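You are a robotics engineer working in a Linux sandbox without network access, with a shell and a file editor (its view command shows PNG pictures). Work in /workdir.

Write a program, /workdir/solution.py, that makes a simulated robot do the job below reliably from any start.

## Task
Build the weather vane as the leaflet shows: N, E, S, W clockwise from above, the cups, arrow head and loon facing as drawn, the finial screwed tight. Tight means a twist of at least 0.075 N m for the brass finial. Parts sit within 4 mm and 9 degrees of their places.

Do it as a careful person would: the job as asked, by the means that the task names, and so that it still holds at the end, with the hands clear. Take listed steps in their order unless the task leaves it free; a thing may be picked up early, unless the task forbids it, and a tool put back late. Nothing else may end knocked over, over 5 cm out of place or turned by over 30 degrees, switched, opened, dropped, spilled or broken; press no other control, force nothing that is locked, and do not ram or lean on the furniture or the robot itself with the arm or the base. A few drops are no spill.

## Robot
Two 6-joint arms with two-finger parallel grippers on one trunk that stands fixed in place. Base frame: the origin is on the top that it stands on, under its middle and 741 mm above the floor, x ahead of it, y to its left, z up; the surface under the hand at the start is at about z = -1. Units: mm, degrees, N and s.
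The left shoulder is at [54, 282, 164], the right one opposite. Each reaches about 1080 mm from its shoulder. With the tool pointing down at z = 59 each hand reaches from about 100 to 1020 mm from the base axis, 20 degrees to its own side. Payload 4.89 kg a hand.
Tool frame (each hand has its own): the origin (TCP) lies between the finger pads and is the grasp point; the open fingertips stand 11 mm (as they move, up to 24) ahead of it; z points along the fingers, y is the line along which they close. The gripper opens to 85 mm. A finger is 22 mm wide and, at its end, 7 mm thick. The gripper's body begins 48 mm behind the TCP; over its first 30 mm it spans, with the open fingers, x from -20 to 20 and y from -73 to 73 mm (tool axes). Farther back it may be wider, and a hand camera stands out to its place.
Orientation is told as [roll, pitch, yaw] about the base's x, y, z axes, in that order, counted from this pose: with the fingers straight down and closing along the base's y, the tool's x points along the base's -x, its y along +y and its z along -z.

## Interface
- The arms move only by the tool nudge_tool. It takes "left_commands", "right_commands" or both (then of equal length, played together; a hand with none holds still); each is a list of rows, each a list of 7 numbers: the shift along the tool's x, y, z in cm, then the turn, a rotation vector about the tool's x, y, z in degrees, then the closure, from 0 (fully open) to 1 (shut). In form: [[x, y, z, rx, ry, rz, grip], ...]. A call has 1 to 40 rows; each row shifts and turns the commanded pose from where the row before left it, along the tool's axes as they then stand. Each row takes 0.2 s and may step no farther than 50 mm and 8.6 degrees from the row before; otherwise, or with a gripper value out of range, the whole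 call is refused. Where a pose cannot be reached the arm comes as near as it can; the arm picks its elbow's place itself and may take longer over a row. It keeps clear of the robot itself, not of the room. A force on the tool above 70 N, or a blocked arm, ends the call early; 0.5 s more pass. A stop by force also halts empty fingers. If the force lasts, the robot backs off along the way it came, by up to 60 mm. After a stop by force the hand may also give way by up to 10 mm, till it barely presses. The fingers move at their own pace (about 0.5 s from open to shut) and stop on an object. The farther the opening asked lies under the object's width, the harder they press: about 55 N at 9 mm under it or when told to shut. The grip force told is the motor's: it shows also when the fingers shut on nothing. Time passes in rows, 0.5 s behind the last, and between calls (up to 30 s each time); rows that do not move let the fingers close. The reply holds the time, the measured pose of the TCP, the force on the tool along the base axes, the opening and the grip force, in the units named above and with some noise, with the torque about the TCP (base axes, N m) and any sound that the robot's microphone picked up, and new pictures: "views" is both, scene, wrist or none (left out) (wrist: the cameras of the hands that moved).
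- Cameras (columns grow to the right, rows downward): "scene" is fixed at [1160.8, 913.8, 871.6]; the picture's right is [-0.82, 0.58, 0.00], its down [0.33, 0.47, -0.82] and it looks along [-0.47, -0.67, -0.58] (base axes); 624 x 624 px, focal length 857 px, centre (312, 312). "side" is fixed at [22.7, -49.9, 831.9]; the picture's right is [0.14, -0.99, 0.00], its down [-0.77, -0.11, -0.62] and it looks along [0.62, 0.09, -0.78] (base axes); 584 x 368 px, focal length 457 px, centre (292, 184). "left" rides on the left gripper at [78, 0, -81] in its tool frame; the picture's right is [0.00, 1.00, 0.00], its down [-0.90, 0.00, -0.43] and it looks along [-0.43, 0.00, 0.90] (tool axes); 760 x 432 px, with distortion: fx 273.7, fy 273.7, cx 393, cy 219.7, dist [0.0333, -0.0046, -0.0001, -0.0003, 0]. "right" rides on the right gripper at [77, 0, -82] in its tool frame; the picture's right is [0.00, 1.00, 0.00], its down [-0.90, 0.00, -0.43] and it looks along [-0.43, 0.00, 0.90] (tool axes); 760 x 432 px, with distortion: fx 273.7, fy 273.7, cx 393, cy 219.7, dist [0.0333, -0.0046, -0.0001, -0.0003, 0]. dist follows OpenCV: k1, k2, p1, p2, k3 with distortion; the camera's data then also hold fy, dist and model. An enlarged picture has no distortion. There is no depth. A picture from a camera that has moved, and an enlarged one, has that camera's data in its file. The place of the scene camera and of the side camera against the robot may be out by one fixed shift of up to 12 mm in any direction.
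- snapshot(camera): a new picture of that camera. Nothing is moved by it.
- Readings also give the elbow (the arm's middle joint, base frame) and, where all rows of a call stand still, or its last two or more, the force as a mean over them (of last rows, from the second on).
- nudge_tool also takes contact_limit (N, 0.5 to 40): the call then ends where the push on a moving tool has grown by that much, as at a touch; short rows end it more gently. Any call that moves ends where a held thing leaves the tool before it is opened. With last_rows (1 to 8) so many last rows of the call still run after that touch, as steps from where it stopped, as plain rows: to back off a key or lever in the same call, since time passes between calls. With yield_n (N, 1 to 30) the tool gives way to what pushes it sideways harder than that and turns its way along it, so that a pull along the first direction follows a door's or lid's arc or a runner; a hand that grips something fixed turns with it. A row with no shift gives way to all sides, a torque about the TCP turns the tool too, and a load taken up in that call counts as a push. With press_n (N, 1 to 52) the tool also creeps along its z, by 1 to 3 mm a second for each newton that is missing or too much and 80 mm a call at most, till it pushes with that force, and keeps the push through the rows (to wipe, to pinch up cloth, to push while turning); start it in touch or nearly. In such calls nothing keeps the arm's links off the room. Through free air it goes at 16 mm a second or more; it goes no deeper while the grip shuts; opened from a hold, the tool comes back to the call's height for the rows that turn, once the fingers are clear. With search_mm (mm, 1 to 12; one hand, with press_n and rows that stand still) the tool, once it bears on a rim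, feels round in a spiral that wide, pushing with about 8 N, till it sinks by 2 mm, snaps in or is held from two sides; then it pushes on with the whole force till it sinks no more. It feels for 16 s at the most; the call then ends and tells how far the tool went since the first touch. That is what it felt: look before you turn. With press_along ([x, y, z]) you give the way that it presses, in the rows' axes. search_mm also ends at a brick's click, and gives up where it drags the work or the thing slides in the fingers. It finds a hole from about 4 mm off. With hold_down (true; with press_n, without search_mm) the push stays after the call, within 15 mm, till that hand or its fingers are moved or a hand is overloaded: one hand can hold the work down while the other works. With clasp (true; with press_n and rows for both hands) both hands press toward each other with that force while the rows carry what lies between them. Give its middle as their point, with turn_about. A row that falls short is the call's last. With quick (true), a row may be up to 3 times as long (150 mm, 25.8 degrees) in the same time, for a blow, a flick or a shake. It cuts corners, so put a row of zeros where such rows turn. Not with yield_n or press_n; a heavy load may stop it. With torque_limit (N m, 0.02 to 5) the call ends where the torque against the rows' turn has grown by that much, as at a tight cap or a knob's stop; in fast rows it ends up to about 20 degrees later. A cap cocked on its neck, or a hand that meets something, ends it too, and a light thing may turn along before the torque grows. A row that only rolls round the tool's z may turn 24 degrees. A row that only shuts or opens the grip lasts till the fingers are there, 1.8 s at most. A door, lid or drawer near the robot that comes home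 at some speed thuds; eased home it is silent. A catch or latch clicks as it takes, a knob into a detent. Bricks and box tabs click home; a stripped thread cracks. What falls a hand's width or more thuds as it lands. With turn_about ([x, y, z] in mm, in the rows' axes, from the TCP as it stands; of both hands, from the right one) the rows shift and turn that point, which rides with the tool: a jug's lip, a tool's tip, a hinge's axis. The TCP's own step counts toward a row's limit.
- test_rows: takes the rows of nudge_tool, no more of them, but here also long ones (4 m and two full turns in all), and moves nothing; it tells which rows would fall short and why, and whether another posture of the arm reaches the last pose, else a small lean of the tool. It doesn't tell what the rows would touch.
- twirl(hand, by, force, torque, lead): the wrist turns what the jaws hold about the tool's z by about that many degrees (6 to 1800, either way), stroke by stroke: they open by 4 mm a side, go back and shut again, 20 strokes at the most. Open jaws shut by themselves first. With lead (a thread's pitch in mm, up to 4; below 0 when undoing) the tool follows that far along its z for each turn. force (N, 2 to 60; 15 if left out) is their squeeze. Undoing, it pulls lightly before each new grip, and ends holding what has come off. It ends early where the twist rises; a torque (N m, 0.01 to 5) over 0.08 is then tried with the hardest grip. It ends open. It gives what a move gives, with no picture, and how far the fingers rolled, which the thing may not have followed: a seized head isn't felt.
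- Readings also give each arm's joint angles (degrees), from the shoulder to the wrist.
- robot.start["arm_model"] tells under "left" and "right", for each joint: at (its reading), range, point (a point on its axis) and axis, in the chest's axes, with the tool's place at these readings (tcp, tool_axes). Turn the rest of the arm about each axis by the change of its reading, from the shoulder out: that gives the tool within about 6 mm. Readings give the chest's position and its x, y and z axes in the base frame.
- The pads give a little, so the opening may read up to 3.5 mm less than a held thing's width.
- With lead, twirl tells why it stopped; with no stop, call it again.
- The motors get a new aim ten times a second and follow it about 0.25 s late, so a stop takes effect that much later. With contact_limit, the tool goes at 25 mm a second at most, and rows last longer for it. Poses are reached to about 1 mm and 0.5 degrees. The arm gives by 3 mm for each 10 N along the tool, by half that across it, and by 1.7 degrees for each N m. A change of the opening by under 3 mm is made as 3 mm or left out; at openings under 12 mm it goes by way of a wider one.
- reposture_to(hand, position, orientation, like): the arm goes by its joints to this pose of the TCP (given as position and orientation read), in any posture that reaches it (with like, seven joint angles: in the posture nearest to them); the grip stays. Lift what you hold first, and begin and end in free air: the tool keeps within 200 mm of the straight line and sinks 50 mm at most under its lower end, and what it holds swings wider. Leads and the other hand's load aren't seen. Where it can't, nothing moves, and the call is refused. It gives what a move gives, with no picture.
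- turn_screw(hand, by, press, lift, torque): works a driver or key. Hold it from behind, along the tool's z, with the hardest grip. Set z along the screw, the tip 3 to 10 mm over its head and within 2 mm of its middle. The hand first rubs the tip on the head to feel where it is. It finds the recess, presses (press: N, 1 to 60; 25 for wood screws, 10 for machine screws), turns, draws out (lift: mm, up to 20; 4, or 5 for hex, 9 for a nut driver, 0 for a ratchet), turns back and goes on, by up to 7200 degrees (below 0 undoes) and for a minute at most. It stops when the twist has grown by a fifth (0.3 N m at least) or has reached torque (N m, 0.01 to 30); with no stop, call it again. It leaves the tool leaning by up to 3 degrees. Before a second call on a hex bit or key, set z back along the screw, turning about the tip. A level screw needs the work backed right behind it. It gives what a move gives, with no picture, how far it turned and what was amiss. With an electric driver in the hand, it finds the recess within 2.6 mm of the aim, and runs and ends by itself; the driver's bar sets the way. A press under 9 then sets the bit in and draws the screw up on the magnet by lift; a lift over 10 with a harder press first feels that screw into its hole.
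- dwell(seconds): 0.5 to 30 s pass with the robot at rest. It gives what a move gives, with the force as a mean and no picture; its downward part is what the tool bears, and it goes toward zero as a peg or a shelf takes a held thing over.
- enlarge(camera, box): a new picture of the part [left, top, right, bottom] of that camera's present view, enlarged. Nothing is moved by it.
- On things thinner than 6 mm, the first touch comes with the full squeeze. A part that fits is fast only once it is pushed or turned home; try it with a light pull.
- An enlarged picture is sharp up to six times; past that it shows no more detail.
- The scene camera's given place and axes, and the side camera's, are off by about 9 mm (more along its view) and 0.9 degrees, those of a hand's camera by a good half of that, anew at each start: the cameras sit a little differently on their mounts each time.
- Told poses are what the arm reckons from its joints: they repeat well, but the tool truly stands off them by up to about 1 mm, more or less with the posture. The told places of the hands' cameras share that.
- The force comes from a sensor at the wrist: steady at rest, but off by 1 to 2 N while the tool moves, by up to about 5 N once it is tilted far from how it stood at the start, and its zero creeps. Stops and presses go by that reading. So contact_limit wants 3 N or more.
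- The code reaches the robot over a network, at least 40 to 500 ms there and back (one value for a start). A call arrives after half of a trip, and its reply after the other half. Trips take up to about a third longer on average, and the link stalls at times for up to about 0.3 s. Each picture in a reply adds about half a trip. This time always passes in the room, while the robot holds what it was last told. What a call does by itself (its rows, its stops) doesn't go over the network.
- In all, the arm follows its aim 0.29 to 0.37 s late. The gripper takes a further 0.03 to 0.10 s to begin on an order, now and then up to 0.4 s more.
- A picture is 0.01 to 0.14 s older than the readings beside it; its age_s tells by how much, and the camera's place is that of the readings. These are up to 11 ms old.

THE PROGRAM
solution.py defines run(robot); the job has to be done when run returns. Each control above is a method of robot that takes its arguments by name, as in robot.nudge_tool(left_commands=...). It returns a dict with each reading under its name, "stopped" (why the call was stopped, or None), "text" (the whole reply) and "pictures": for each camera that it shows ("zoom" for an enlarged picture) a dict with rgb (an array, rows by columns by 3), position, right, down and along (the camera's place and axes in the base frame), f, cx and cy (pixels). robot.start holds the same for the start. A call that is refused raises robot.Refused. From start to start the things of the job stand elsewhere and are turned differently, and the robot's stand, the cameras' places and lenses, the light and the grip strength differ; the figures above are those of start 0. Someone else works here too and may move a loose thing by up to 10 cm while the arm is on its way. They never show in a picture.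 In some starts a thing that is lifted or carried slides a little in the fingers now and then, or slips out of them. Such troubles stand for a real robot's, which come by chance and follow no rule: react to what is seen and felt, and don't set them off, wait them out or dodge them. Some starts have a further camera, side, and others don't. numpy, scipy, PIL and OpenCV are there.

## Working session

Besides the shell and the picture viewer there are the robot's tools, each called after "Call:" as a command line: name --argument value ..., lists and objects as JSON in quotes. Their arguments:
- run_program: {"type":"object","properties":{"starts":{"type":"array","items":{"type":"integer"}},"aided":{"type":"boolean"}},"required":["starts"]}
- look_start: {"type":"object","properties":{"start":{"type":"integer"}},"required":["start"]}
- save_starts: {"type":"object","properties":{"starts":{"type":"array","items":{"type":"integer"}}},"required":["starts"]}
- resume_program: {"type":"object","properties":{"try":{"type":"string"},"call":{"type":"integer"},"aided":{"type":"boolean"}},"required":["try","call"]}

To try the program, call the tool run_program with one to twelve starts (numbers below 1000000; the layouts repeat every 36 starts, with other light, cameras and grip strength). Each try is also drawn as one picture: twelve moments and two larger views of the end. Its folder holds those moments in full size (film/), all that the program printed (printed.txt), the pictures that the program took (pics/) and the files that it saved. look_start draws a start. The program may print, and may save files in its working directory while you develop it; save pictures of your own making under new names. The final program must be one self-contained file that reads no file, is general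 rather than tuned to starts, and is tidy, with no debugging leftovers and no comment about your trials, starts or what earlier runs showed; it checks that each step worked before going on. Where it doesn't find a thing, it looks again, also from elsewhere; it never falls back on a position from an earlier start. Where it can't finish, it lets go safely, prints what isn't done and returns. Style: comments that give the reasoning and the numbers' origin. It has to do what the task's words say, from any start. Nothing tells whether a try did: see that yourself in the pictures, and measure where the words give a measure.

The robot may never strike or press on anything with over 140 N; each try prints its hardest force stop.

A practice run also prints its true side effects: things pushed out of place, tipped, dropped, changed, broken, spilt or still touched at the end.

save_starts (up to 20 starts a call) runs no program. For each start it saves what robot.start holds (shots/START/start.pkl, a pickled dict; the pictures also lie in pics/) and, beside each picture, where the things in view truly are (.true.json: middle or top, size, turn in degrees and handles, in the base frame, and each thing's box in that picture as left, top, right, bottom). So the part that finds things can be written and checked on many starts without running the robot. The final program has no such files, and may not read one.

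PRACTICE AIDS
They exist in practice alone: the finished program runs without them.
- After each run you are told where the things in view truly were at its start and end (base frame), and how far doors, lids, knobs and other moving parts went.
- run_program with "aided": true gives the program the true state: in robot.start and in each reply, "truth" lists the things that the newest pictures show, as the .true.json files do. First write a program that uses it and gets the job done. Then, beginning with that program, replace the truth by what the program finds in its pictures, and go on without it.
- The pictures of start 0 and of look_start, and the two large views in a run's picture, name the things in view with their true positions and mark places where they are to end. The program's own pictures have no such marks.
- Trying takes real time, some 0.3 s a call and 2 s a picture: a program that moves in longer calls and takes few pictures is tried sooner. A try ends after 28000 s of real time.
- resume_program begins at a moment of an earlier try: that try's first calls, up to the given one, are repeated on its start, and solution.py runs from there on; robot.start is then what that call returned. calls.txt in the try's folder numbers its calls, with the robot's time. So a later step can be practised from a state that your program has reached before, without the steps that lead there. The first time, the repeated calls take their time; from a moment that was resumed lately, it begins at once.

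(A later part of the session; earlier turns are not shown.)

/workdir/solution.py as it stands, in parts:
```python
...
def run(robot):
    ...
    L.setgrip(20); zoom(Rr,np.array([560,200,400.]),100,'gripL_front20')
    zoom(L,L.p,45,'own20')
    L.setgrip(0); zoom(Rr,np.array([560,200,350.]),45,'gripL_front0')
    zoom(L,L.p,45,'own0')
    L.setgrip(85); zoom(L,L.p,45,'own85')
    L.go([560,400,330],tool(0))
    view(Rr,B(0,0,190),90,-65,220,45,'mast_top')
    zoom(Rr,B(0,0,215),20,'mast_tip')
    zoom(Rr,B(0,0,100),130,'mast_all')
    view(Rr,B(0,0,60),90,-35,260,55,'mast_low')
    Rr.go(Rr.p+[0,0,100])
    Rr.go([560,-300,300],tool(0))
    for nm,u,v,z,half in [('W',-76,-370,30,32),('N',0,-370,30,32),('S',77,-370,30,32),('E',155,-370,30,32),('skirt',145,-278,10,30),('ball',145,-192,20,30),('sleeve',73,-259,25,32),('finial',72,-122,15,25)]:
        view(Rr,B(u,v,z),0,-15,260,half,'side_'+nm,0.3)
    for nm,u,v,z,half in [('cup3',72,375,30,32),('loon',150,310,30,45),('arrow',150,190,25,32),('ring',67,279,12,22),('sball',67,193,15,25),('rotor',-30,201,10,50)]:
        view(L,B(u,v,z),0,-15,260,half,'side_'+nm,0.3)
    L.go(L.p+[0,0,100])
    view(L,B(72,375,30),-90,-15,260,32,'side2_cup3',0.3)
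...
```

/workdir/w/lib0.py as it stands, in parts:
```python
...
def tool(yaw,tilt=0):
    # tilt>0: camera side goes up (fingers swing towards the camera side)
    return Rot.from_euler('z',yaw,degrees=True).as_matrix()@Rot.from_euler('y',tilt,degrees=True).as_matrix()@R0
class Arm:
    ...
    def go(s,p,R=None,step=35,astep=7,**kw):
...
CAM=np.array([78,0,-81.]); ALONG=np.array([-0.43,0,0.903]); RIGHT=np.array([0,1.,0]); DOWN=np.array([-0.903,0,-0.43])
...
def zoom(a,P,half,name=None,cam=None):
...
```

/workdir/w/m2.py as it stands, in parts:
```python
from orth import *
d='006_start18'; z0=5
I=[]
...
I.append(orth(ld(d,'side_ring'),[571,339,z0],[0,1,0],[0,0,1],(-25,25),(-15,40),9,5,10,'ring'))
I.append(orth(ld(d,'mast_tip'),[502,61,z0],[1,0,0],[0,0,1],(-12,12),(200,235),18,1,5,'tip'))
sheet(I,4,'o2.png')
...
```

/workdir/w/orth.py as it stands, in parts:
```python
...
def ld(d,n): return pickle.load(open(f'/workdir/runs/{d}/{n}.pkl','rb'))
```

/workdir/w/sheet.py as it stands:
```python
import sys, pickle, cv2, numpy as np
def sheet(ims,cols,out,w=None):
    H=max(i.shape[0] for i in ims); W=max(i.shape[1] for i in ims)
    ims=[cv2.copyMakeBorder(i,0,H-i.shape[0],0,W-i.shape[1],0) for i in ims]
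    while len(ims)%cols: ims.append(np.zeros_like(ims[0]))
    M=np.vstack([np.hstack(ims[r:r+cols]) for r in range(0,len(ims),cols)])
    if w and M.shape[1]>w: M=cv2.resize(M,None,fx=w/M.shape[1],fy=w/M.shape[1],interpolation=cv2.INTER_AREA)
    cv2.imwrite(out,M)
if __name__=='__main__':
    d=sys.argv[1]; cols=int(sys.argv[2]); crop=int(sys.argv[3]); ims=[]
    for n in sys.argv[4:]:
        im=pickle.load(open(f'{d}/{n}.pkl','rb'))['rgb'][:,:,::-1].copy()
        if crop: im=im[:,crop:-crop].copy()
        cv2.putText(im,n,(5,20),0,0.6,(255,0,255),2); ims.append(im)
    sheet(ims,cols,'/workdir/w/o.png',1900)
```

View /workdir/w/o.png

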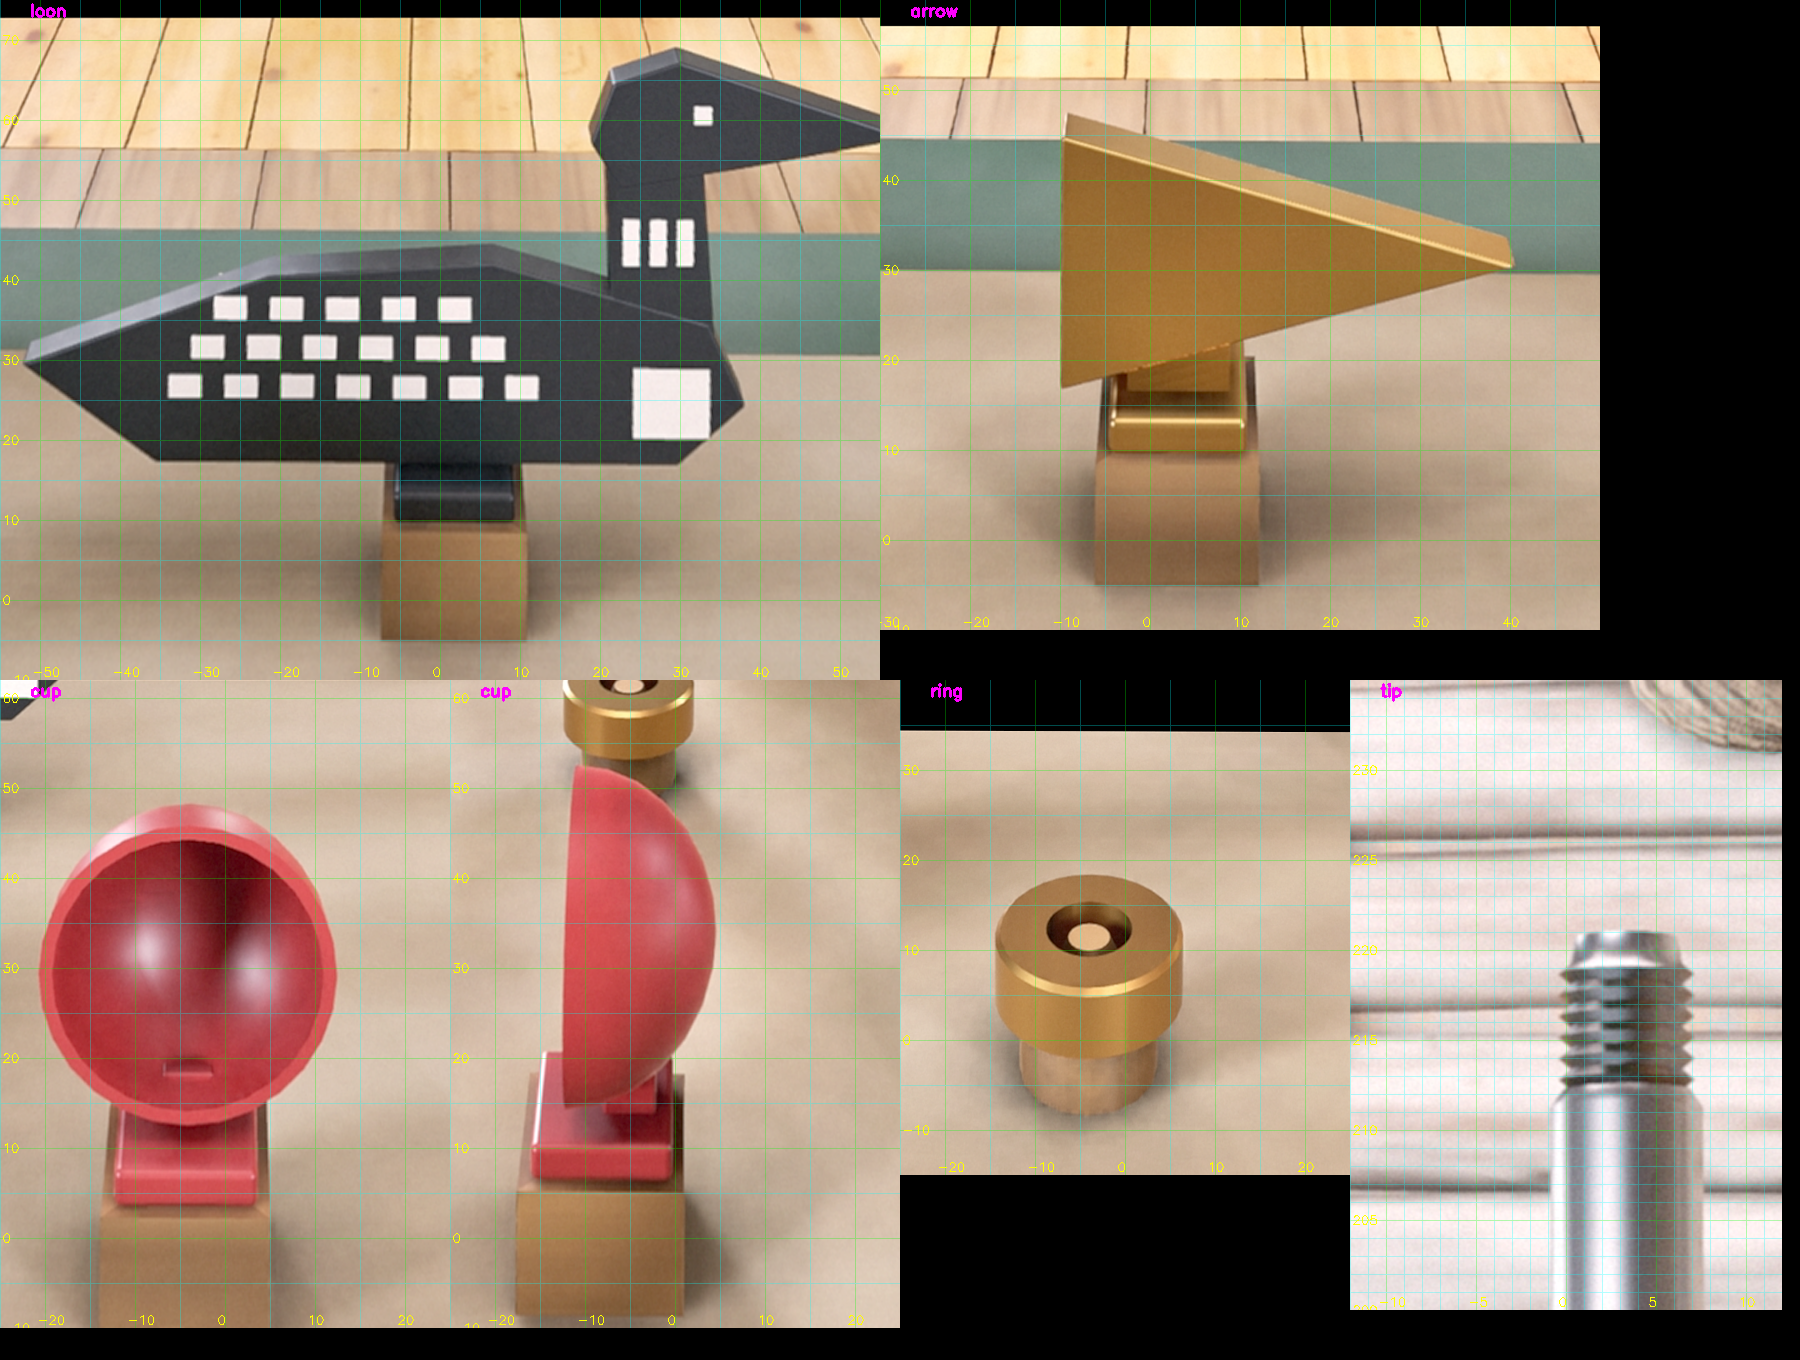

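```bash
cd /workdir; cat w/lib0.py > solution.py; cat >> solution.py <<'E'
def run(robot):
    T=robot.start['truth']; f=T[0]; s=f['size'][2]/225; a=np.radians(f['yaw']-90); z0=f['foot_top_z'][0]; y0=f['yaw']-90
    B=lambda u,v,z: np.array([f['centre'][0]+s*(u*np.cos(a)-v*np.sin(a)),f['centre'][1]+s*(u*np.sin(a)+v*np.cos(a)),z0+z])
    L=Arm(robot,'left'); Rr=Arm(robot,'right')
    def view(A,P,yaw,tilt,d,half,name,lean):
        # lean: angle of line of sight from vertical
        R=tool(y0+yaw,tilt); h=Rot.from_euler('z',y0+yaw,degrees=True).apply([1,0,0])
        dirn=h*np.sin(np.radians(lean))+np.array([0,0,-1])*np.cos(np.radians(lean))
        A.go(P-dirn*d-R@CAM,R)
        for k in range(2):
            A.r=robot.dwell(seconds=0.5); print('   settle',(np.array(A.r[A.side+'_position'])-A.p).round(2),A.r[A.side+'_orientation'])
        zoom(A,P,half,name)
    for A,sg in ((Rr,1),(L,-1)):
        (L if sg==1 else Rr).go([560,400*sg+30,330],tool(0))
        A.go([560,-100*sg+60,330])
        n=A.side[0]
        view(A,B(0,0,100),0,0,310,85,n+'cal0',10)
        view(A,B(0,0,100),90*sg,0,310,95,n+'cal1',25)
        view(A,B(0,0,100),120*sg,-25,310,115,n+'cal2',50)
        A.go(A.p+[0,0,100])
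        view(A,B(0,0,100),-60*sg,0,310,95,n+'cal3',25)
        view(A,B(0,0,100),-90*sg,50,290,80,n+'cal4',8)
        for k in range(3):
            A.go(A.p+[0.3,0,0]); 
        A.go(A.p+[0,0,50],tool(0))
E
```

```text
(no output)
```

Call:
run_program --starts '[18]' --aided true

```text
start 18: the program ran to its end; ended at 78 s after 54 calls; force stops 0; side effects: none; picture: runs/007_start18/film.png
truly, at the start (base frame, mm): weather vane foot middle [502.0, 61.0, 117.0], turned 90.0 degrees; copper rain skirt middle [645.0, -219.0, 15.0], turned 90.0 degrees; large copper ball middle [645.0, -133.0, 24.0], turned 90.0 degrees; compass cross middle [463.0, -132.0, 12.0], turned 135.0 degrees; mast sleeve middle [573.0, -200.0, 29.0], turned 90.0 degrees; cup rotor middle [463.0, 263.0, 16.0], turned 90.0 degrees; small copper ball middle [570.0, 253.0, 18.0], turned 90.0 degrees; brass thrust ring middle [571.0, 339.0, 17.0], turned 90.0 degrees; vane bar middle [656.0, 60.0, 16.0], turned 90.0 degrees; north letter middle [500.0, -310.0, 32.0], turned 90.0 degrees; east letter middle [654.0, -311.0, 32.0], turned 90.0 degrees; south letter middle [577.0, -310.0, 32.0], turned 90.0 degrees; west letter middle [423.0, -309.0, 32.0], turned 90.0 degrees; wind cup middle [429.0, 436.0, 32.0], turned 90.0 degrees; wind cup middle [501.0, 436.0, 32.0], turned 90.0 degrees; wind cup middle [574.0, 435.0, 32.0], turned 90.0 degrees
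truly, at the end (base frame, mm): weather vane foot middle [502.0, 61.0, 117.0], turned 90.0 degrees; copper rain skirt middle [645.0, -219.0, 15.0], turned 90.0 degrees; large copper ball middle [645.0, -133.0, 24.0], turned 90.0 degrees; compass cross middle [463.0, -132.0, 12.0], turned 135.0 degrees; mast sleeve middle [573.0, -200.0, 29.0], turned 90.0 degrees; cup rotor middle [463.0, 263.0, 16.0], turned 90.0 degrees; small copper ball middle [570.0, 253.0, 18.0], turned 90.0 degrees; brass thrust ring middle [571.0, 339.0, 17.0], turned 90.0 degrees; vane bar middle [656.0, 60.0, 16.0], turned 90.0 degrees; north letter middle [500.0, -310.0, 32.0], turned 90.0 degrees; east letter middle [654.0, -311.0, 32.0], turned 90.0 degrees; south letter middle [577.0, -310.0, 32.0], turned 90.0 degrees; west letter middle [423.0, -309.0, 32.0], turned 90.0 degrees; wind cup middle [429.0, 436.0, 32.0], turned 90.0 degrees; wind cup middle [501.0, 436.0, 32.0], turned 90.0 degrees; wind cup middle [574.0, 435.0, 32.0], turned 90.0 degrees
ettle [-0.1  -0.27 -0.26] [0.3, 49.8, -89.9]
   settle [-0.1  -0.27 -0.26] [0.3, 49.8, -89.9]
right at [502.3 113.3 280.4] err [-0.4  -0.27 -0.26] [-0.2  -0.19 -0.13] t 32.3 [24.5, 14.9, 0.0, 102.9, 144.2, 46.0, 125.3]
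right at [502.6 113.3 280.4] err [-0.7  -0.27 -0.26] [-0.2  -0.19 -0.13] t 33.2 [24.5, 14.9, 0.0, 102.9, 144.2, 46.0, 125.3]
right at [502.9 113.3 280.4] err [-1.   -0.27 -0.26] [-0.2  -0.19 -0.13] t 34.1 [24.5, 14.9, 0.0, 102.9, 144.2, 46.0, 125.3]
right at [502.9 113.3 330.4] err [-0.2   0.13  0.14] [-0.  -0.2 -0.2] t 37.8 [39.2, 26.3, 0.0, 59.8, 86.3, 90.1, 39.4]
right at [ 560. -370.  330.] err [-0.7 -0.8  0.1] [ 0.1  0.1 -0.2] t 41.3 [-9.9, -1.1, 0.0, 93.5, 92.4, 89.9, -9.7]
left at [560. 160. 330.] err [ 0.4 -0.7  0. ] [ 0.2  0.2 -0. ] t 43.6 [13.8, 7.7, 0.0, 84.2, 91.7, 90.2, 13.9]
left at [526.2  61.  329.3] err [ 0.03 -0.3   0.51] [ 0.2  0.1 -0. ] t 44.9 [24.5, 11.1, 0.0, 80.2, 91.2, 90.2, 24.6]
   settle [ 0.03 -0.2   0.21] [0.0, 0.1, 0.0]
   settle [ 0.03 -0.2   0.21] [0.0, 0.1, 0.0]
left at [502. 114. 305.] err [ 0.   -0.21 -0.16] [-0.2  0.1  0.2] t 50.5 [20.2, 4.2, 0.0, 91.8, 95.9, 89.8, -69.6]
   settle [ 0.   -0.31 -0.16] [-0.1, -0.1, -89.7]
   settle [ 0.   -0.31 -0.16] [-0.1, -0.1, -89.7]
left at [568.3 175.8 263.8] err [ 0.23  0.01 -0.22] [-0.31 -0.13 -0.07] t 54.8 [2.1, 11.2, 0.0, 90.2, 89.2, 67.8, -120.4]
   settle [ 0.03 -0.09 -0.12] [0.3, -25.1, -120.0]
   settle [ 0.03 -0.09 -0.12] [0.3, -25.1, -120.0]
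left at [568.3 175.8 363.8] err [0.13 0.01 0.18] [0.13 0.03 0.16] t 58.4 [2.2, 10.3, 0.0, 76.4, 74.5, 68.1, -119.9]
left at [475.5  15.1 305. ] err [-0.29 -0.29  0.04] [0.1  0.17 0.1 ] t 64.3 [31.0, 10.1, 0.0, 85.0, 95.0, 90.0, 91.1]
   settle [-0.19 -0.09 -0.16] [0.2, 0.0, 60.0]
   settle [-0.19 -0.09 -0.16] [0.2, 0.0, 60.0]
left at [502.    8.7 280.4] err [ 0.6   0.07 -0.26] [ 0.3  -0.06 -0.02] t 69.2 [11.5, 4.1, 0.0, 112.3, 129.6, 41.7, 107.4]
   settle [ 0.7   0.27 -0.36] [-0.2, 49.6, 89.8]
   settle [ 0.7   0.27 -0.36] [-0.1, 49.6, 89.8]
left at [502.3   8.7 280.4] err [ 0.4   0.27 -0.36] [ 0.4  -0.13 -0.05] t 72.4 [11.5, 4.1, 0.0, 112.3, 129.6, 41.7, 107.3]
left at [502.6   8.7 280.4] err [ 0.1   0.27 -0.36] [ 0.4  -0.07 -0.12] t 73.3 [11.5, 4.1, 0.0, 112.3, 129.6, 41.7, 107.3]
left at [502.9   8.7 280.4] err [ 0.6  -0.33 -0.36] [ 0.4  -0.13 -0.05] t 74.2 [11.5, 4.2, 0.0, 112.1, 129.6, 41.7, 107.4]
left at [502.9   8.7 330.4] err [ 0.1  -0.23 -0.76] [-0.   0.3  0.2] t 77.9 [30.0, 13.4, 0.0, 77.3, 90.5, 89.9, 30.2]
```

```bash
mkdir -p /workdir/src; cd /workdir/src; cat > a_geometry.py <<'E'
import cv2
import numpy as np
from scipy.optimize import linear_sum_assignment
from scipy.spatial import ConvexHull, cKDTree
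from scipy.spatial.transform import Rotation

UP = np.array([0.0, 0.0, 1.0])


# ------------------------------------------------------------------------------------------------
# Poses: 4 x 4 matrices, in mm and degrees
# ------------------------------------------------------------------------------------------------

def pose(position=(0, 0, 0), turn=(0, 0, 0)):
    """A pose from a position and a rotation vector."""
    matrix = np.eye(4)
    matrix[:3, :3] = cv2.Rodrigues(np.radians(np.asarray(turn, float)))[0]
    matrix[:3, 3] = position
    return matrix


def spin(yaw):
    return pose(turn=(0, 0, yaw))


def shifted(matrix, by):
    """The same pose, moved along the base's axes."""
    return pose(by) @ matrix


def inverse(matrix):
    return np.linalg.inv(matrix)


def carry(matrix, points):
    return np.asarray(points, float) @ matrix[:3, :3].T + matrix[:3, 3]


def turn_of(matrix):
    return Rotation.from_matrix(matrix[:3, :3]).as_rotvec(degrees=True)


def yaw_of(matrix):
    return np.degrees(np.arctan2(matrix[1, 0], matrix[0, 0]))


def angle_between(a, b):
    return np.degrees(np.arctan2(np.linalg.norm(np.cross(a, b)), np.dot(a, b)))


def unit(vector):
    return vector / np.linalg.norm(vector)


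def wrap(angle, period=360.0):
    return (angle + period / 2) % period - period / 2


# ------------------------------------------------------------------------------------------------
# Shapes: unions of convex solids, each given by its corner points
# ------------------------------------------------------------------------------------------------

def box(x, y, z):
    """Each extent is a (from, to) pair, or a width about zero."""
    x, y, z = [(-e / 2, e / 2) if np.isscalar(e) else e for e in (x, y, z)]
    return np.array([(a, b, c) for a in x for b in y for c in z], float)


def circle(radius, z, sides=36):
    angle = np.arange(sides) * 2 * np.pi / sides
    return np.column_stack([radius * np.cos(angle), radius * np.sin(angle), np.full(sides, z)])


def square(side, z):
    return np.array([(a * side / 2, b * side / 2, z) for a, b in ((1, 1), (-1, 1), (-1, -1), (1, -1))])


def turned(*profile, sides=36):
    """A solid of revolution about z, from (radius, height) pairs."""
    return np.vstack([circle(radius, z, sides) for radius, z in profile])


def plate(outline, thickness):
    """An upright plate from its (x, z) outline."""
    return np.array([(x, y, z) for x, z in outline for y in (-thickness / 2, thickness / 2)], float)


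class Shape:
    """Convex solids, with sample points on every edge that a picture may show.

    `rims` are the outlines of holes, as (points, normal of the face that they lie on).
    """

    def __init__(self, solids, rims=(), scale=1.0, step=1.5):
        self.solids = [np.asarray(solid) * scale for solid in solids]
        self.planes, edges = [], []
        for solid in self.solids:
            hull = ConvexHull(solid)
            self.planes.append(np.unique(hull.equations.round(5), axis=0))
            for face, (corners, others) in enumerate(zip(hull.simplices, hull.neighbors)):
                for k, other in enumerate(others):
                    n1, n2 = hull.equations[face, :3], hull.equations[other, :3]
                    if other > face and n1 @ n2 < 0.9999:
                        edges.append((*solid[np.delete(corners, k)], n1, n2, 0))
        for points, normal in rims:
            points = np.asarray(points) * scale
            edges += [(a, b, normal, normal, 1) for a, b in zip(points, np.roll(points, 1, 0))]
        a, b, n1, n2, rim = (np.array(column, float) for column in zip(*edges))
        length = np.linalg.norm(b - a, axis=1)
        count = np.maximum(1, np.round(length / step)).astype(int)
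        edge = np.repeat(np.arange(len(a)), count)
        along = (np.concatenate([np.arange(n) for n in count]) + 0.5) / count[edge]
        points = a[edge] + along[:, None] * (b - a)[edge]
        n1, n2, rim = n1[edge], n2[edge], rim[edge] > 0
        # Where solids overlap, an edge is real only if one or three of the four quarters round it
        # are filled; with two it lies in a flat face, with four it is buried.
        sharp = ((n1 * n2).sum(1) < 0.93) & ~rim
        out, across = n1 + n2, n1 - n2
        out /= np.linalg.norm(out, axis=1, keepdims=True)
        across /= np.linalg.norm(across, axis=1, keepdims=True) + 1e-9
        filled = sum(self.depth(points + 0.1 * way) > 0 for way in (out, -out, across, -across))
        keep = ~sharp | (filled % 2 == 1)
        self.points, self.n1, self.n2 = points[keep], n1[keep], n2[keep]
        self.tangents = ((b - a) / length[:, None])[edge][keep]
        self.lengths = (length / count)[edge][keep]
        self.sharp = (sharp | rim)[keep]
        self.corners = np.vstack(self.solids)
        self.middle = (self.corners.min(0) + self.corners.max(0)) / 2
        self.radius = np.linalg.norm(self.corners - self.middle, axis=1).max()

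    def depth(self, points):
        """How far inside the shape each point lies; outside, minus a lower bound of its distance."""
        return -np.min([(points @ p[:, :3].T + p[:, 3]).max(1) for p in self.planes], axis=0)

    def hides(self, points, eye):
        """Which of the points the shape hides from the eye (all in the shape's frame)."""
        hidden = np.zeros(len(points), bool)
        for planes in self.planes:
            at_point = points @ planes[:, :3].T + planes[:, 3] + 0.08
            at_eye = planes[:, :3] @ eye + planes[:, 3] + 0.08
            with np.errstate(divide="ignore", invalid="ignore"):
                cut = at_point / (at_point - at_eye)
            enter = np.where(at_point > at_eye, cut, 0).max(1)
            leave = np.where(at_point < at_eye, cut, 1).min(1)
            hidden |= enter < leave
        return hidden
E
cat > c_vision.py <<'E'


# ------------------------------------------------------------------------------------------------
# Seeing: a shape's edges are fitted to the edges in enlarged pictures
# ------------------------------------------------------------------------------------------------

def camera_pose(picture):
    """The told pose of a picture's camera: its axes are right, down and along."""
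    axes = np.column_stack([picture["right"], picture["down"], picture["along"]])
    matrix = pose(picture["position"])
    matrix[:3, :3] = Rotation.from_matrix(axes).as_matrix()
    return matrix


class View:
    """An enlarged picture (these have no distortion) and the pose of its camera."""

    def __init__(self, picture, mounting_error=np.eye(4)):
        self.rgb = np.asarray(picture["rgb"])
        self.told = camera_pose(picture)
        self.camera = self.told @ mounting_error
        self.focal = float(picture["f"])
        self.centre = np.array([picture["cx"], picture["cy"]], float) - 0.5
        self.size = np.array(self.rgb.shape[1::-1])
        self._edges = {}

    def pixels(self, points, camera=None):
        local = carry(inverse(self.camera if camera is None else camera), points)
        return self.centre + self.focal * local[..., :2] / np.maximum(local[..., 2:], 1.0)

    def on_level(self, pixels, z):
        """Where the rays through these pixels meet the level z."""
        flat = (np.asarray(pixels, float) - self.centre) / self.focal
        rays = np.concatenate([flat, np.ones_like(flat[..., :1])], -1) @ self.camera[:3, :3].T
        return self.camera[:3, 3] + rays * (z - self.camera[2, 3]) / rays[..., 2:]

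    def px_per_mm(self, point):
        return self.focal / max(carry(inverse(self.camera), point)[2], 1.0)

    def edges(self, blur):
        """Colour gradient as strength * (cos, sin) of twice its angle, so that its sign drops out."""
        if blur not in self._edges:
            # The root lifts the faint edges between the faces of black parts.
            image = cv2.GaussianBlur(np.sqrt(self.rgb.astype(np.float32) * 255 + 1000), (0, 0), blur)
            gx, gy = (cv2.Sobel(image, -1, *order, scale=blur / 8) for order in ((1, 0), (0, 1)))
            xx, yy, xy = (gx * gx).sum(2), (gy * gy).sum(2), (gx * gy).sum(2)
            self._edges[blur] = np.dstack([xx - yy, 2 * xy]) / np.sqrt(xx + yy + 1e-3)[..., None]
        return self._edges[blur]


class Outline:
    """The edge points of a placed shape that a view shows, with their pixels and edge normals.

    `screens` are the (shape, pose) pairs of other things that may stand in front of it.
    """

    def __init__(self, view, shape, place, screens=(), camera=None, most=500):
        camera = view.camera if camera is None else camera
        eye = carry(inverse(place), camera[:3, 3])
        front1 = ((eye - shape.points) * shape.n1).sum(1) > 0
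        front2 = ((eye - shape.points) * shape.n2).sum(1) > 0
        index = np.flatnonzero((front1 != front2) | (shape.sharp & front1))
        index = index[::1 + len(index) // most]
        index = index[~shape.hides(shape.points[index], eye)]
        whole = max(len(index), 1)
        world = carry(place, shape.points[index])
        pixels = view.pixels(world, camera)
        shown = ((pixels > 3) & (pixels < view.size - 4)).all(1)
        for screen, where in screens:
            local = inverse(where)
            shown[shown] = ~screen.hides(carry(local, world[shown]), carry(local, camera[:3, 3]))
        index, world, self.pixels = index[shown], world[shown], pixels[shown]
        run = view.pixels(world + shape.tangents[index] @ place[:3, :3].T, camera) - self.pixels
        stretch = np.linalg.norm(run, axis=1) + 1e-9
        self.points = shape.points[index]
        self.normals = run[:, ::-1] * (1, -1) / stretch[:, None]
        self.doubled = np.column_stack([self.normals[:, 0] ** 2 - self.normals[:, 1] ** 2,
                                        2 * self.normals[:, 0] * self.normals[:, 1]])
        # An edge between two visible faces may have no contrast, so it counts half.
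        self.weights = shape.lengths[index] * stretch * np.where(front1[index] == front2[index], 0.5, 1)
        self.weights /= self.weights.mean() if len(index) else 1
        self.shown = len(index) / whole

    def profiles(self, view, offsets, blur):
        """Edge strength across each point, at these pixel offsets along its normal."""
        if not len(self.pixels):
            return np.zeros((0, len(offsets)))
        at = (self.pixels[:, None] + offsets[:, None] * self.normals[:, None]).astype(np.float32)
        sampled = cv2.remap(view.edges(blur), at[..., 0], at[..., 1], cv2.INTER_LINEAR)
        return np.maximum((sampled * self.doubled[:, None]).sum(2), 0)


EDGE = 4.0  # strength that counts as half an edge: grain and wood give under 2, outlines 10 to 40


def adjust(sights, start, spread, reaches):
    """Fit numbers on which poses depend, so that the shapes' edges fall on those in the pictures.

    A sight is (view, shape, screens, poses), where poses(numbers) gives the shape's pose and the
    camera's. `spread` tells how far each number may be from its start, and `reaches` how far
    (mm) edges are sought in each round.
    """
    start, spread = np.asarray(start, float), np.asarray(spread, float)
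    numbers = start.copy()
    for reach in reaches:
        found = []
        for view, shape, screens, poses in sights:
            place, camera = poses(numbers)
            outline = Outline(view, shape, place, screens, camera)
            zoom = view.px_per_mm(carry(place, shape.middle))
            span = int(np.clip(2 * reach * zoom, 4, 90))
            profile = outline.profiles(view, np.arange(-span, span + 1.0), 2 if span > 16 else 1)
            before, mid, after = profile[:, :-2], profile[:, 1:-1], profile[:, 2:]
            peak = (mid >= before) & (mid > after)
            offset = np.arange(1 - span, span) + np.where(
                peak, (after - before) / (2 * (2 * mid - before - after) + 1e-6), 0)
            strength = peak * mid ** 2 / (mid ** 2 + EDGE ** 2) * np.minimum(mid / 25, 1) ** 0.3
            found.append((view, poses, outline, offset, strength, zoom))
        for width in (reach, reach * 0.7, reach * 0.5):
            normal, pull = np.diag(1 / spread ** 2), (start - numbers) / spread ** 2
            for view, poses, outline, offset, strength, zoom in found:
                def across(trial):
                    place, camera = poses(trial)
                    moved = view.pixels(carry(place, outline.points), camera) - outline.pixels
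                    return (moved * outline.normals).sum(1)

                now = across(numbers)
                slopes = np.column_stack([(across(numbers + 0.01 * way) - now) / 0.01
                                          for way in np.diag(spread)]) / spread
                sigma = max(width * zoom, 1.0)
                liking = strength * np.exp(-0.5 * ((offset - now[:, None]) / sigma) ** 2)
                best = np.arange(len(now)), liking.argmax(1)
                # Neighbouring points share their errors, hence the generous 2 px of noise each.
                weight = outline.weights * liking[best] / (4 + sigma ** 2)
                normal += slopes.T @ (slopes * weight[:, None])
                pull += slopes.T @ (weight * (offset[best] - now))
            numbers += np.linalg.solve(normal, pull)
    return numbers


def agreement(view, shape, place, screens=()):
    """The share (0 to 1) of a placed shape's visible edges that the picture shows too."""
    outline = Outline(view, shape, place, screens)
    if outline.shown < 0.15:
        return 0.0
    slack = max(0.45 * view.px_per_mm(carry(place, shape.middle)), 1.0)
    strength = outline.profiles(view, np.linspace(-slack, slack, 7), 1).max(1)
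    return float(np.average(strength ** 2 / (strength ** 2 + EDGE ** 2), weights=outline.weights))


def refine(views, shape, place, spread, screens=(), reaches=(2.0, 1.0, 0.5, 0.3)):
    """The best pose near `place`; spread holds 3 shifts and 3 turns along the base's axes."""
    pivot = place[:3, 3]

    def moved(numbers):
        return pose(pivot + numbers[:3], numbers[3:]) @ shifted(place, -pivot)

    sights = [(view, shape, screens, lambda numbers, view=view: (moved(numbers), view.camera))
              for view in views]
    place = moved(adjust(sights, np.zeros(6), np.maximum(spread, 1e-3), reaches))
    return place, np.mean([agreement(view, shape, place, screens) for view in views])
E
cd ../w; cat > dev.py <<'E'
import sys, pickle, glob
sys.path.insert(0,'/workdir/w')
for f in ['a_geometry','b_parts','c_vision']:
    try: src=open(f'/workdir/src/{f}.py').read()
    except FileNotFoundError: continue
    exec(compile(src,f,'exec'))
from orth import orth, ld, sheet
np.set_printoptions(precision=2,suppress=True,linewidth=200)
def draw(view,items,k=1,crop=False,name=''):
    im=cv2.resize(view.rgb[:,:,::-1],None,fx=k,fy=k,interpolation=cv2.INTER_CUBIC); im=(255*(im/255.)**0.75).astype('u1')
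    allp=[]
    for it in items:
        o=Outline(view,it[0],it[1],it[2] if len(it)>2 else (),most=3000)
        for p in o.pixels: cv2.circle(im,tuple(int(v) for v in np.round(((p+.5)*k-.5)*8)),8,(0,255,0),-1,cv2.LINE_AA,3)
        allp.append(o.pixels)
    if crop:
        p=np.vstack(allp)*k
        if len(p):
            lo=np.maximum(p.min(0)-20,0).astype(int); hi=(p.max(0)+20).astype(int); im=im[lo[1]:hi[1],lo[0]:hi[0]].copy()
    cv2.putText(im,name,(3,14),0,.5,(255,0,255),2)
    return im
def fixed(pic,D):
    c=camera_pose(pic)@D; p=dict(pic); p.update(position=c[:3,3],right=c[:3,0],down=c[:3,1],along=c[:3,2]); return p
E
cat > m3.py <<'E'
from dev import *
foot=Shape([box(125,125,(0,7)),turned((35,7),(27,13)),turned((25,13),(25,16)),turned((8,16),(8,69),(6,73)),box(12,12,(72,84)),turned((4.15,84),(4.15,215)),turned((3.6,215),(3.6,222),(2.8,224))],step=3)
I=[]
for n in ['rcal0','rcal1','rcal2','lcal2']:
    v=View(ld('007_start18',n)); T=pose([502,61,5],[0,0,90])
    T,sc=refine([v],foot,T,[10,10,10,1,1,1],reaches=(6,4,2,1,.5)); print(T[:3,3],turn_of(T),sc)
    I.append(draw(v,[(foot,T)],2,True))
sheet(I,2,'o.png')
E
time python3 m3.py
```

```text
[501.87  56.35  -1.97] [-0.32  0.05 89.89] 0.7127245946454214
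[506.04  60.82  -0.48] [-1.03  0.63 89.9 ] 0.6659773212111125
[502.65  69.31  -3.53] [-1.34 -0.05 89.5 ] 0.7256591340485178
[492.92  58.03   0.36] [ 0.49  0.08 90.23] 0.7201408804877986
real	0m1.056s
user	0m1.020s
sys	0m0.202s
```

View /workdir/w/o.png

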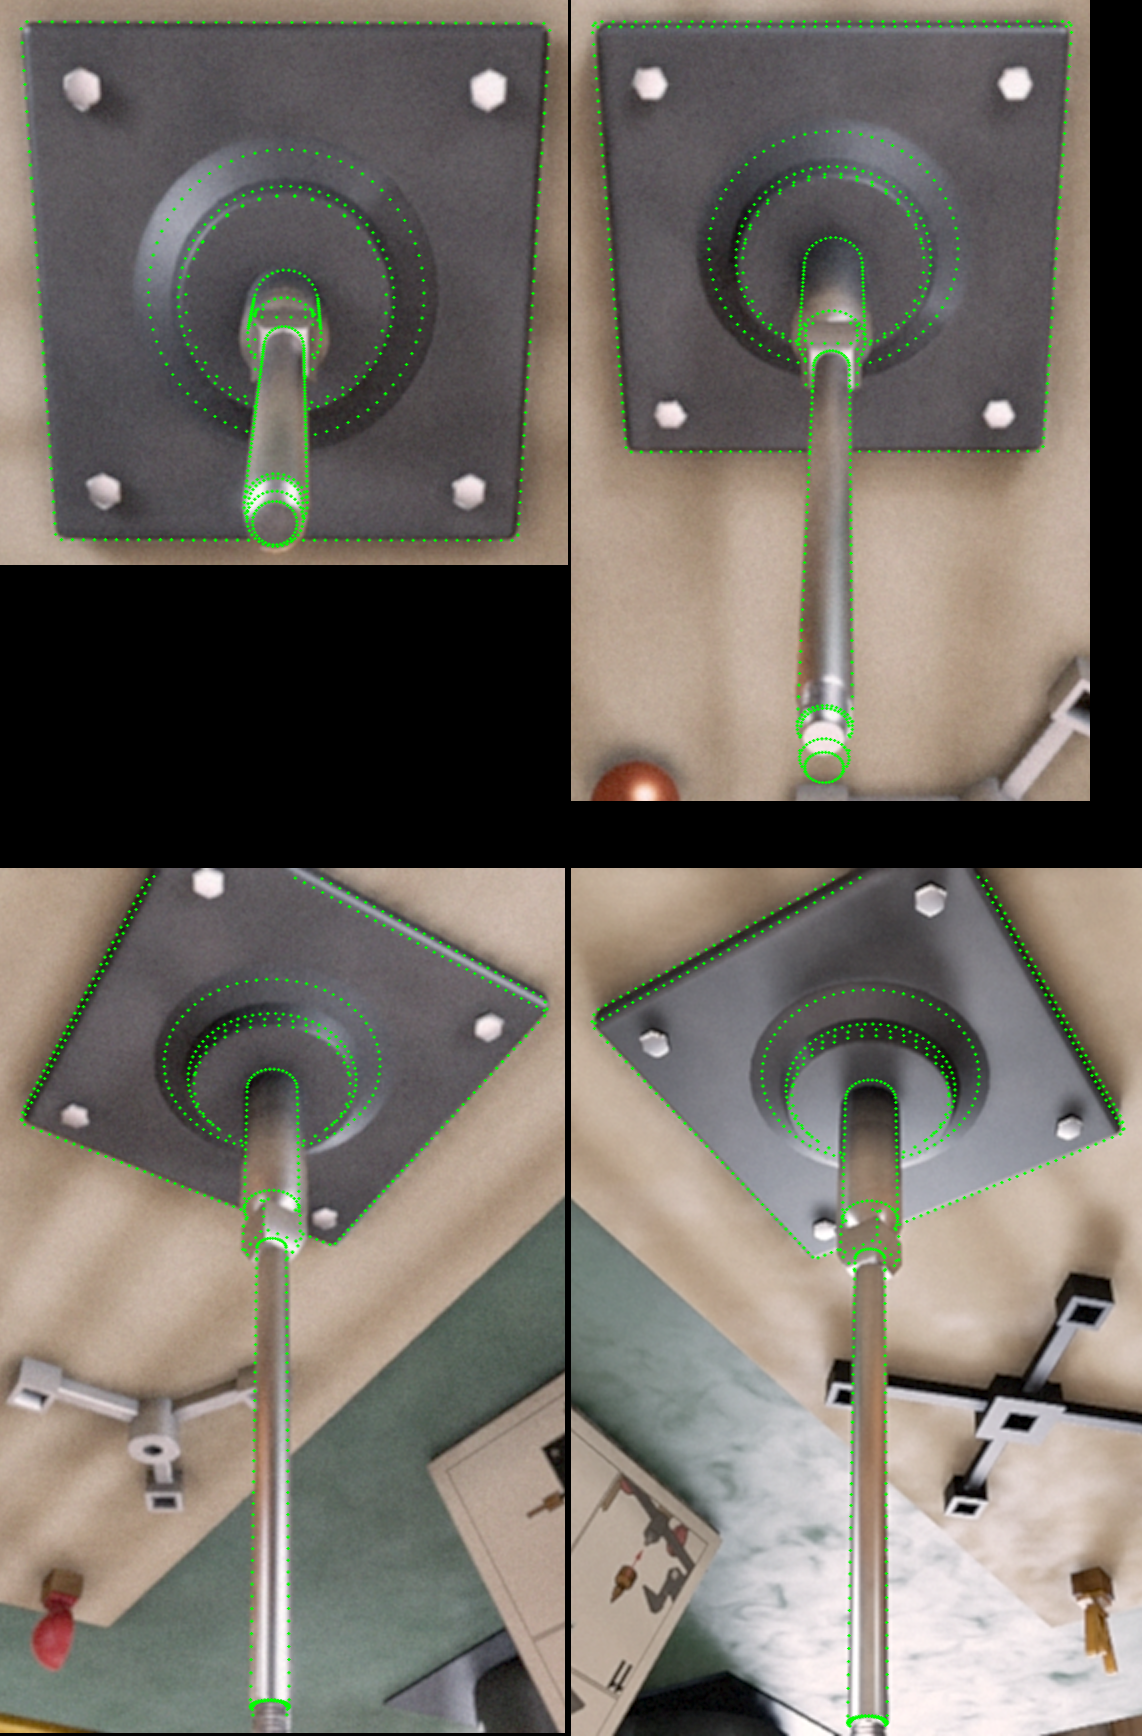

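```bash
cd /workdir/w; cat > dims.py <<'E'
from dev import *
import inspect
g=open('/workdir/src/a_geometry.py').read(); g=g[g.index('class Shape'):]
g=g.replace('class Shape','class PShape').replace("self.points, self.n1, self.n2 = points[keep]","self.A,self.B,self.al=a[edge][keep],b[edge][keep],along[keep]\n        self.points, self.n1, self.n2 = points[keep]")
exec(g)
def verts(b):
    so,ri=b; return np.vstack(list(so)+[r[0] for r in ri])
def fitdims(builder,dims,groups,reaches=(2,1,.6,.4,.3,.3),step=1.2,extra=None,verbose=True):
    """dims: {name:(value,sd)}; groups: list of (views, pose0, spread6, screens); extra: {side:(D6 spread)} camera errors"""
    names=list(dims); x=[dims[n][0] for n in names]; sd=[dims[n][1] for n in names]; nd=len(x)
    for gr in groups: x+=[0]*6; sd+=list(gr[2])
    ce={}
    for side in (extra or []): ce[side]=len(x); x+=[0]*6; sd+=[6,6,6,1,1,1]
    vo={}
    for gi,gr in enumerate(groups):
        for v in gr[0]: vo[id(v)]=len(x); x+=[0]*3; sd+=[getattr(v,'slop',0.2)]*3
    x0=np.array(x,float); sd=np.array(sd,float); x=x0.copy()
    B=lambda x: builder(**dict(zip(names,x[:nd])))
    def place(x,gi):
        p=groups[gi][1]; n=x[nd+6*gi:nd+6*gi+6]; return pose(p[:3,3]+n[:3],n[3:])@shifted(p,-p[:3,3])
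    def cam(x,v):
        c=v.told@pose(x[ce[v.side]:ce[v.side]+3],x[ce[v.side]+3:ce[v.side]+6]) if ce else v.camera
        return shifted(c,x[vo[id(v)]:vo[id(v)]+3])
    for reach in reaches:
        b=B(x); sh=PShape(*b,step=step); V=verts(b); kd=cKDTree(V); ia=kd.query(sh.A)[1]; ib=kd.query(sh.B)[1]; kp=cKDTree(sh.points)
        dV=np.array([(verts(B(x+1e-3*np.eye(len(x))[k]))-V)/1e-3 for k in range(nd)]).reshape(nd,len(V),3); xb=x.copy()
        found=[]
        for gi,gr in enumerate(groups):
            for v in gr[0]:
                o=Outline(v,sh,place(x,gi),gr[3],cam(x,v),most=2000)
                if len(o.points)<5: continue
                i=kp.query(o.points)[1]; dP=dV[:,ia[i]]*(1-sh.al[i])[:,None]+dV[:,ib[i]]*sh.al[i][:,None]
                zoom=v.px_per_mm(carry(place(x,gi),sh.middle)); span=int(np.clip(2*reach*zoom,4,90))
                pr=o.profiles(v,np.arange(-span,span+1.),2 if span>16 else 1); be,mid,af=pr[:,:-2],pr[:,1:-1],pr[:,2:]
                pk=(mid>=be)&(mid>af); off=np.arange(1-span,span)+np.where(pk,(af-be)/(2*(2*mid-be-af)+1e-6),0)
                found.append((gi,v,o,dP,off,pk*mid**2/(mid**2+EDGE**2)*np.minimum(mid/25,1)**.3,zoom))
        for width in (reach,reach*.7,reach*.5):
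            N=np.diag(1/sd**2); pull=(x0-x)/sd**2
            for gi,v,o,dP,off,st,zoom in found:
                def across(t): return ((v.pixels(carry(place(t,gi),o.points+np.tensordot(t[:nd]-xb[:nd],dP,1)),cam(t,v))-o.pixels)*o.normals).sum(1)
                now=across(x); J=np.zeros((len(now),len(x)))
                ks=list(range(nd))+list(range(nd+6*gi,nd+6*gi+6))+list(range(vo[id(v)],vo[id(v)]+3))+(list(range(ce[v.side],ce[v.side]+6)) if ce else [])
                for k in ks: J[:,k]=(across(x+1e-3*np.eye(len(x))[k])-now)/1e-3
                sg=max(width*zoom,1.); lk=st*np.exp(-.5*((off-now[:,None])/sg)**2); be=np.arange(len(now)),lk.argmax(1)
                w=o.weights*lk[be]/(4+sg**2); N+=J.T@(J*w[:,None]); pull+=J.T@(w*(off[be]-now))
            x+=np.linalg.solve(N,pull)
    e=np.sqrt(np.diag(np.linalg.inv(N)))
    if verbose: print('  '.join(f'{n}={x[k]:.2f}({e[k]:.2f})' for k,n in enumerate(names)))
    sh=Shape(*B(x),step=step); P=[place(x,gi) for gi in range(len(groups))]
    for gi,gr in enumerate(groups):
        for v in gr[0]: v.camera=cam(x,v)
        if verbose: print('   pose',P[gi][:3,3],turn_of(P[gi]),[round(agreement(v,sh,P[gi],gr[3]),2) for v in gr[0]], [x[vo[id(v)]:vo[id(v)]+3].round(2).tolist() for v in gr[0]] if ce else '')
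    return sh,P,{s:x[k:k+6] for s,k in ce.items()}
def V(d,n,D=None):
    p=ld(d,n); v=View(p,np.eye(4) if D is None else pose(D[p['side']][:3],D[p['side']][3:])); v.side=p['side']; v.name=n; return v
E
cat > m4.py <<'E'
from dims import *
def foot(w,h,bx,br,bh,r1,r2,z2,r3,z3,rp,zp,sq,zs,zs2,rr,zr,rt,rt2,top):
    so=[box(w,w,(0,h)),turned((r1,h),(r2,z2)),turned((r3,z2+.001),(r3,z3)),turned((rp,z3+.001),(rp,zp),(6.3,zp+3)),np.vstack([box(sq,sq,(zp+3.001,zs)),square(8.6,zs2)]),turned((rr,zs2+.001),(rr,zr),(3.4,zr+1.2)),turned((rt,zr+1.3),(rt,top-2),(rt2,top))]
    so+=[circle(br,0,6)[:,[1,0,2]].repeat(2,0)+np.tile([[a*bx,b*bx,h],[a*bx,b*bx,h+bh]],(6,1)) for a in(-1,1) for b in (-1,1)]
    return so,[]
dm=dict(w=(125,.3),h=(7,1),bx=(48,2),br=(4.5,1),bh=(3,1),r1=(39,2),r2=(28,1),z2=(12,1),r3=(26,1),z3=(17,1),rp=(8.3,1),zp=(71,2),sq=(12.4,1),zs=(85,2),zs2=(88,2),rr=(4.15,.5),zr=(214,1),rt=(3.5,.3),rt2=(2.8,.3),top=(224,1))
d='007_start18'
def rot(b):
    so,ri=b; return [carry(spin(0),s) for s in so],ri
VR=[V(d,f'rcal{i}') for i in range(5)]+[V('006_start18',n) for n in ['mast_tip','mast_all','mast_low']]; VL=[V(d,f'lcal{i}') for i in range(5)]+[V('005_start18',n) for n in ['top_mast','top_foot']]
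T=pose([502,61,5],[0,0,90]); sp=[1,1,1,.02,.02,1]
fx={k:(v[0],1e-3) for k,v in dm.items()}
def foot2(**k):
    so,ri=foot(**k)
    so[-4:]=[(s-s.mean(0)*[1,1,0])[:,[1,0,2]]+s.mean(0)*[1,1,0] for s in so[-4:]]
    return so,ri
sh,P,D=fitdims(foot2,fx,[(VR[:5],T,sp,()),(VL[:5],T,sp,())],reaches=(10,8,6,4,2),step=2.5,extra=['right','left']); print(D)
for v in VR+VL: v.told=v.told@pose(D[v.side][:3],D[v.side][3:])
sh,P,D2=fitdims(foot2,dm,[(VR,P[0],sp,()),(VL,P[1],sp,())],reaches=(3,2,1.5,1,.7,.5,.4,.3),step=2,extra=['right','left'])
DD={}
for s in D:
    M=pose(D[s][:3],D[s][3:])@pose(D2[s][:3],D2[s][3:]); DD[s]=np.r_[M[:3,3],turn_of(M)]
print(DD); pickle.dump(DD,open('D18.pkl','wb'))
sheet([draw(VR[7],[(sh,P[0])],2,True),draw(VR[5],[(sh,P[0])],2,True),draw(VL[5],[(sh,P[1])],2,True)],3,'o.png',1900)
E
time python3 m4.py
```

```text
w=125.00(0.00)  h=7.00(0.00)  bx=48.00(0.00)  br=4.50(0.00)  bh=3.00(0.00)  r1=39.00(0.00)  r2=28.00(0.00)  z2=12.00(0.00)  r3=26.00(0.00)  z3=17.00(0.00)  rp=8.30(0.00)  zp=71.00(0.00)  sq=12.40(0.00)  zs=85.00(0.00)  zs2=88.00(0.00)  rr=4.15(0.00)  zr=214.00(0.00)  rt=3.50(0.00)  rt2=2.80(0.00)  top=224.00(0.00)
   pose [501.63  60.93   5.18] [ 0.    0.02 89.71] [0.82, 0.79, 0.79, 0.81, 0.63] [[0.2, 0.13, 0.04], [-0.06, 0.05, 0.02], [0.07, -0.17, -0.1], [-0.15, -0.1, 0.05], [-0.03, 0.1, -0.01]]
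   pose [501.27  60.92   5.04] [ 0.05  0.02 89.74] [0.83, 0.82, 0.81, 0.82, 0.72] [[0.3, -0.06, 0.05], [0.07, -0.1, 0.08], [-0.09, 0.33, -0.12], [-0.02, -0.03, -0.01], [-0.24, -0.15, -0.01]]
{'right': array([ 2.79,  3.71, -5.83,  0.18,  0.18,  0.22]), 'left': array([ 5.24, -0.29, -6.73,  0.08,  0.02,  0.45])}
w=124.56(0.12)  h=5.94(0.26)  bx=48.17(0.06)  br=4.53(0.05)  bh=3.91(0.20)  r1=38.56(0.05)  r2=28.00(1.00)  z2=8.84(0.45)  r3=25.89(0.05)  z3=19.53(0.27)  rp=9.50(0.04)  zp=71.20(0.32)  sq=10.05(0.12)  zs=88.55(0.34)  zs2=88.00(2.00)  rr=4.30(0.02)  zr=213.17(0.30)  rt=3.97(0.03)  rt2=2.87(0.05)  top=222.73(0.30)
   pose [501.79  60.94   6.72] [ 0.01  0.03 89.76] [0.84, 0.8, 0.82, 0.82, 0.62, 0.0, 0.81, 0.76] [[0.07, 0.07, -0.05], [0.11, 0.06, 0.02], [0.03, 0.03, 0.08], [0.01, -0.17, 0.08], [-0.04, 0.2, -0.07], [-0.16, 0.01, -0.11], [0.04, -0.07, -0.03], [-0.06, -0.12, 0.01]]
   pose [501.3   61.08   6.39] [ 0.09  0.07 89.73] [0.86, 0.82, 0.84, 0.82, 0.73, 0.89, 0.88] [[-0.0, -0.01, -0.02], [0.11, -0.06, 0.02], [-0.06, 0.29, -0.08], [0.03, 0.02, -0.01], [-0.25, -0.1, -0.07], [0.1, 0.02, 0.1], [0.06, -0.16, 0.01]]
{'right': array([ 2.78,  4.  , -5.52,  0.18,  0.19,  0.2 ]), 'left': array([ 5.03,  0.11, -6.24,  0.08,  0.06,  0.46])}
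real	0m6.747s
user	0m12.147s
sys	0m0.240s
```

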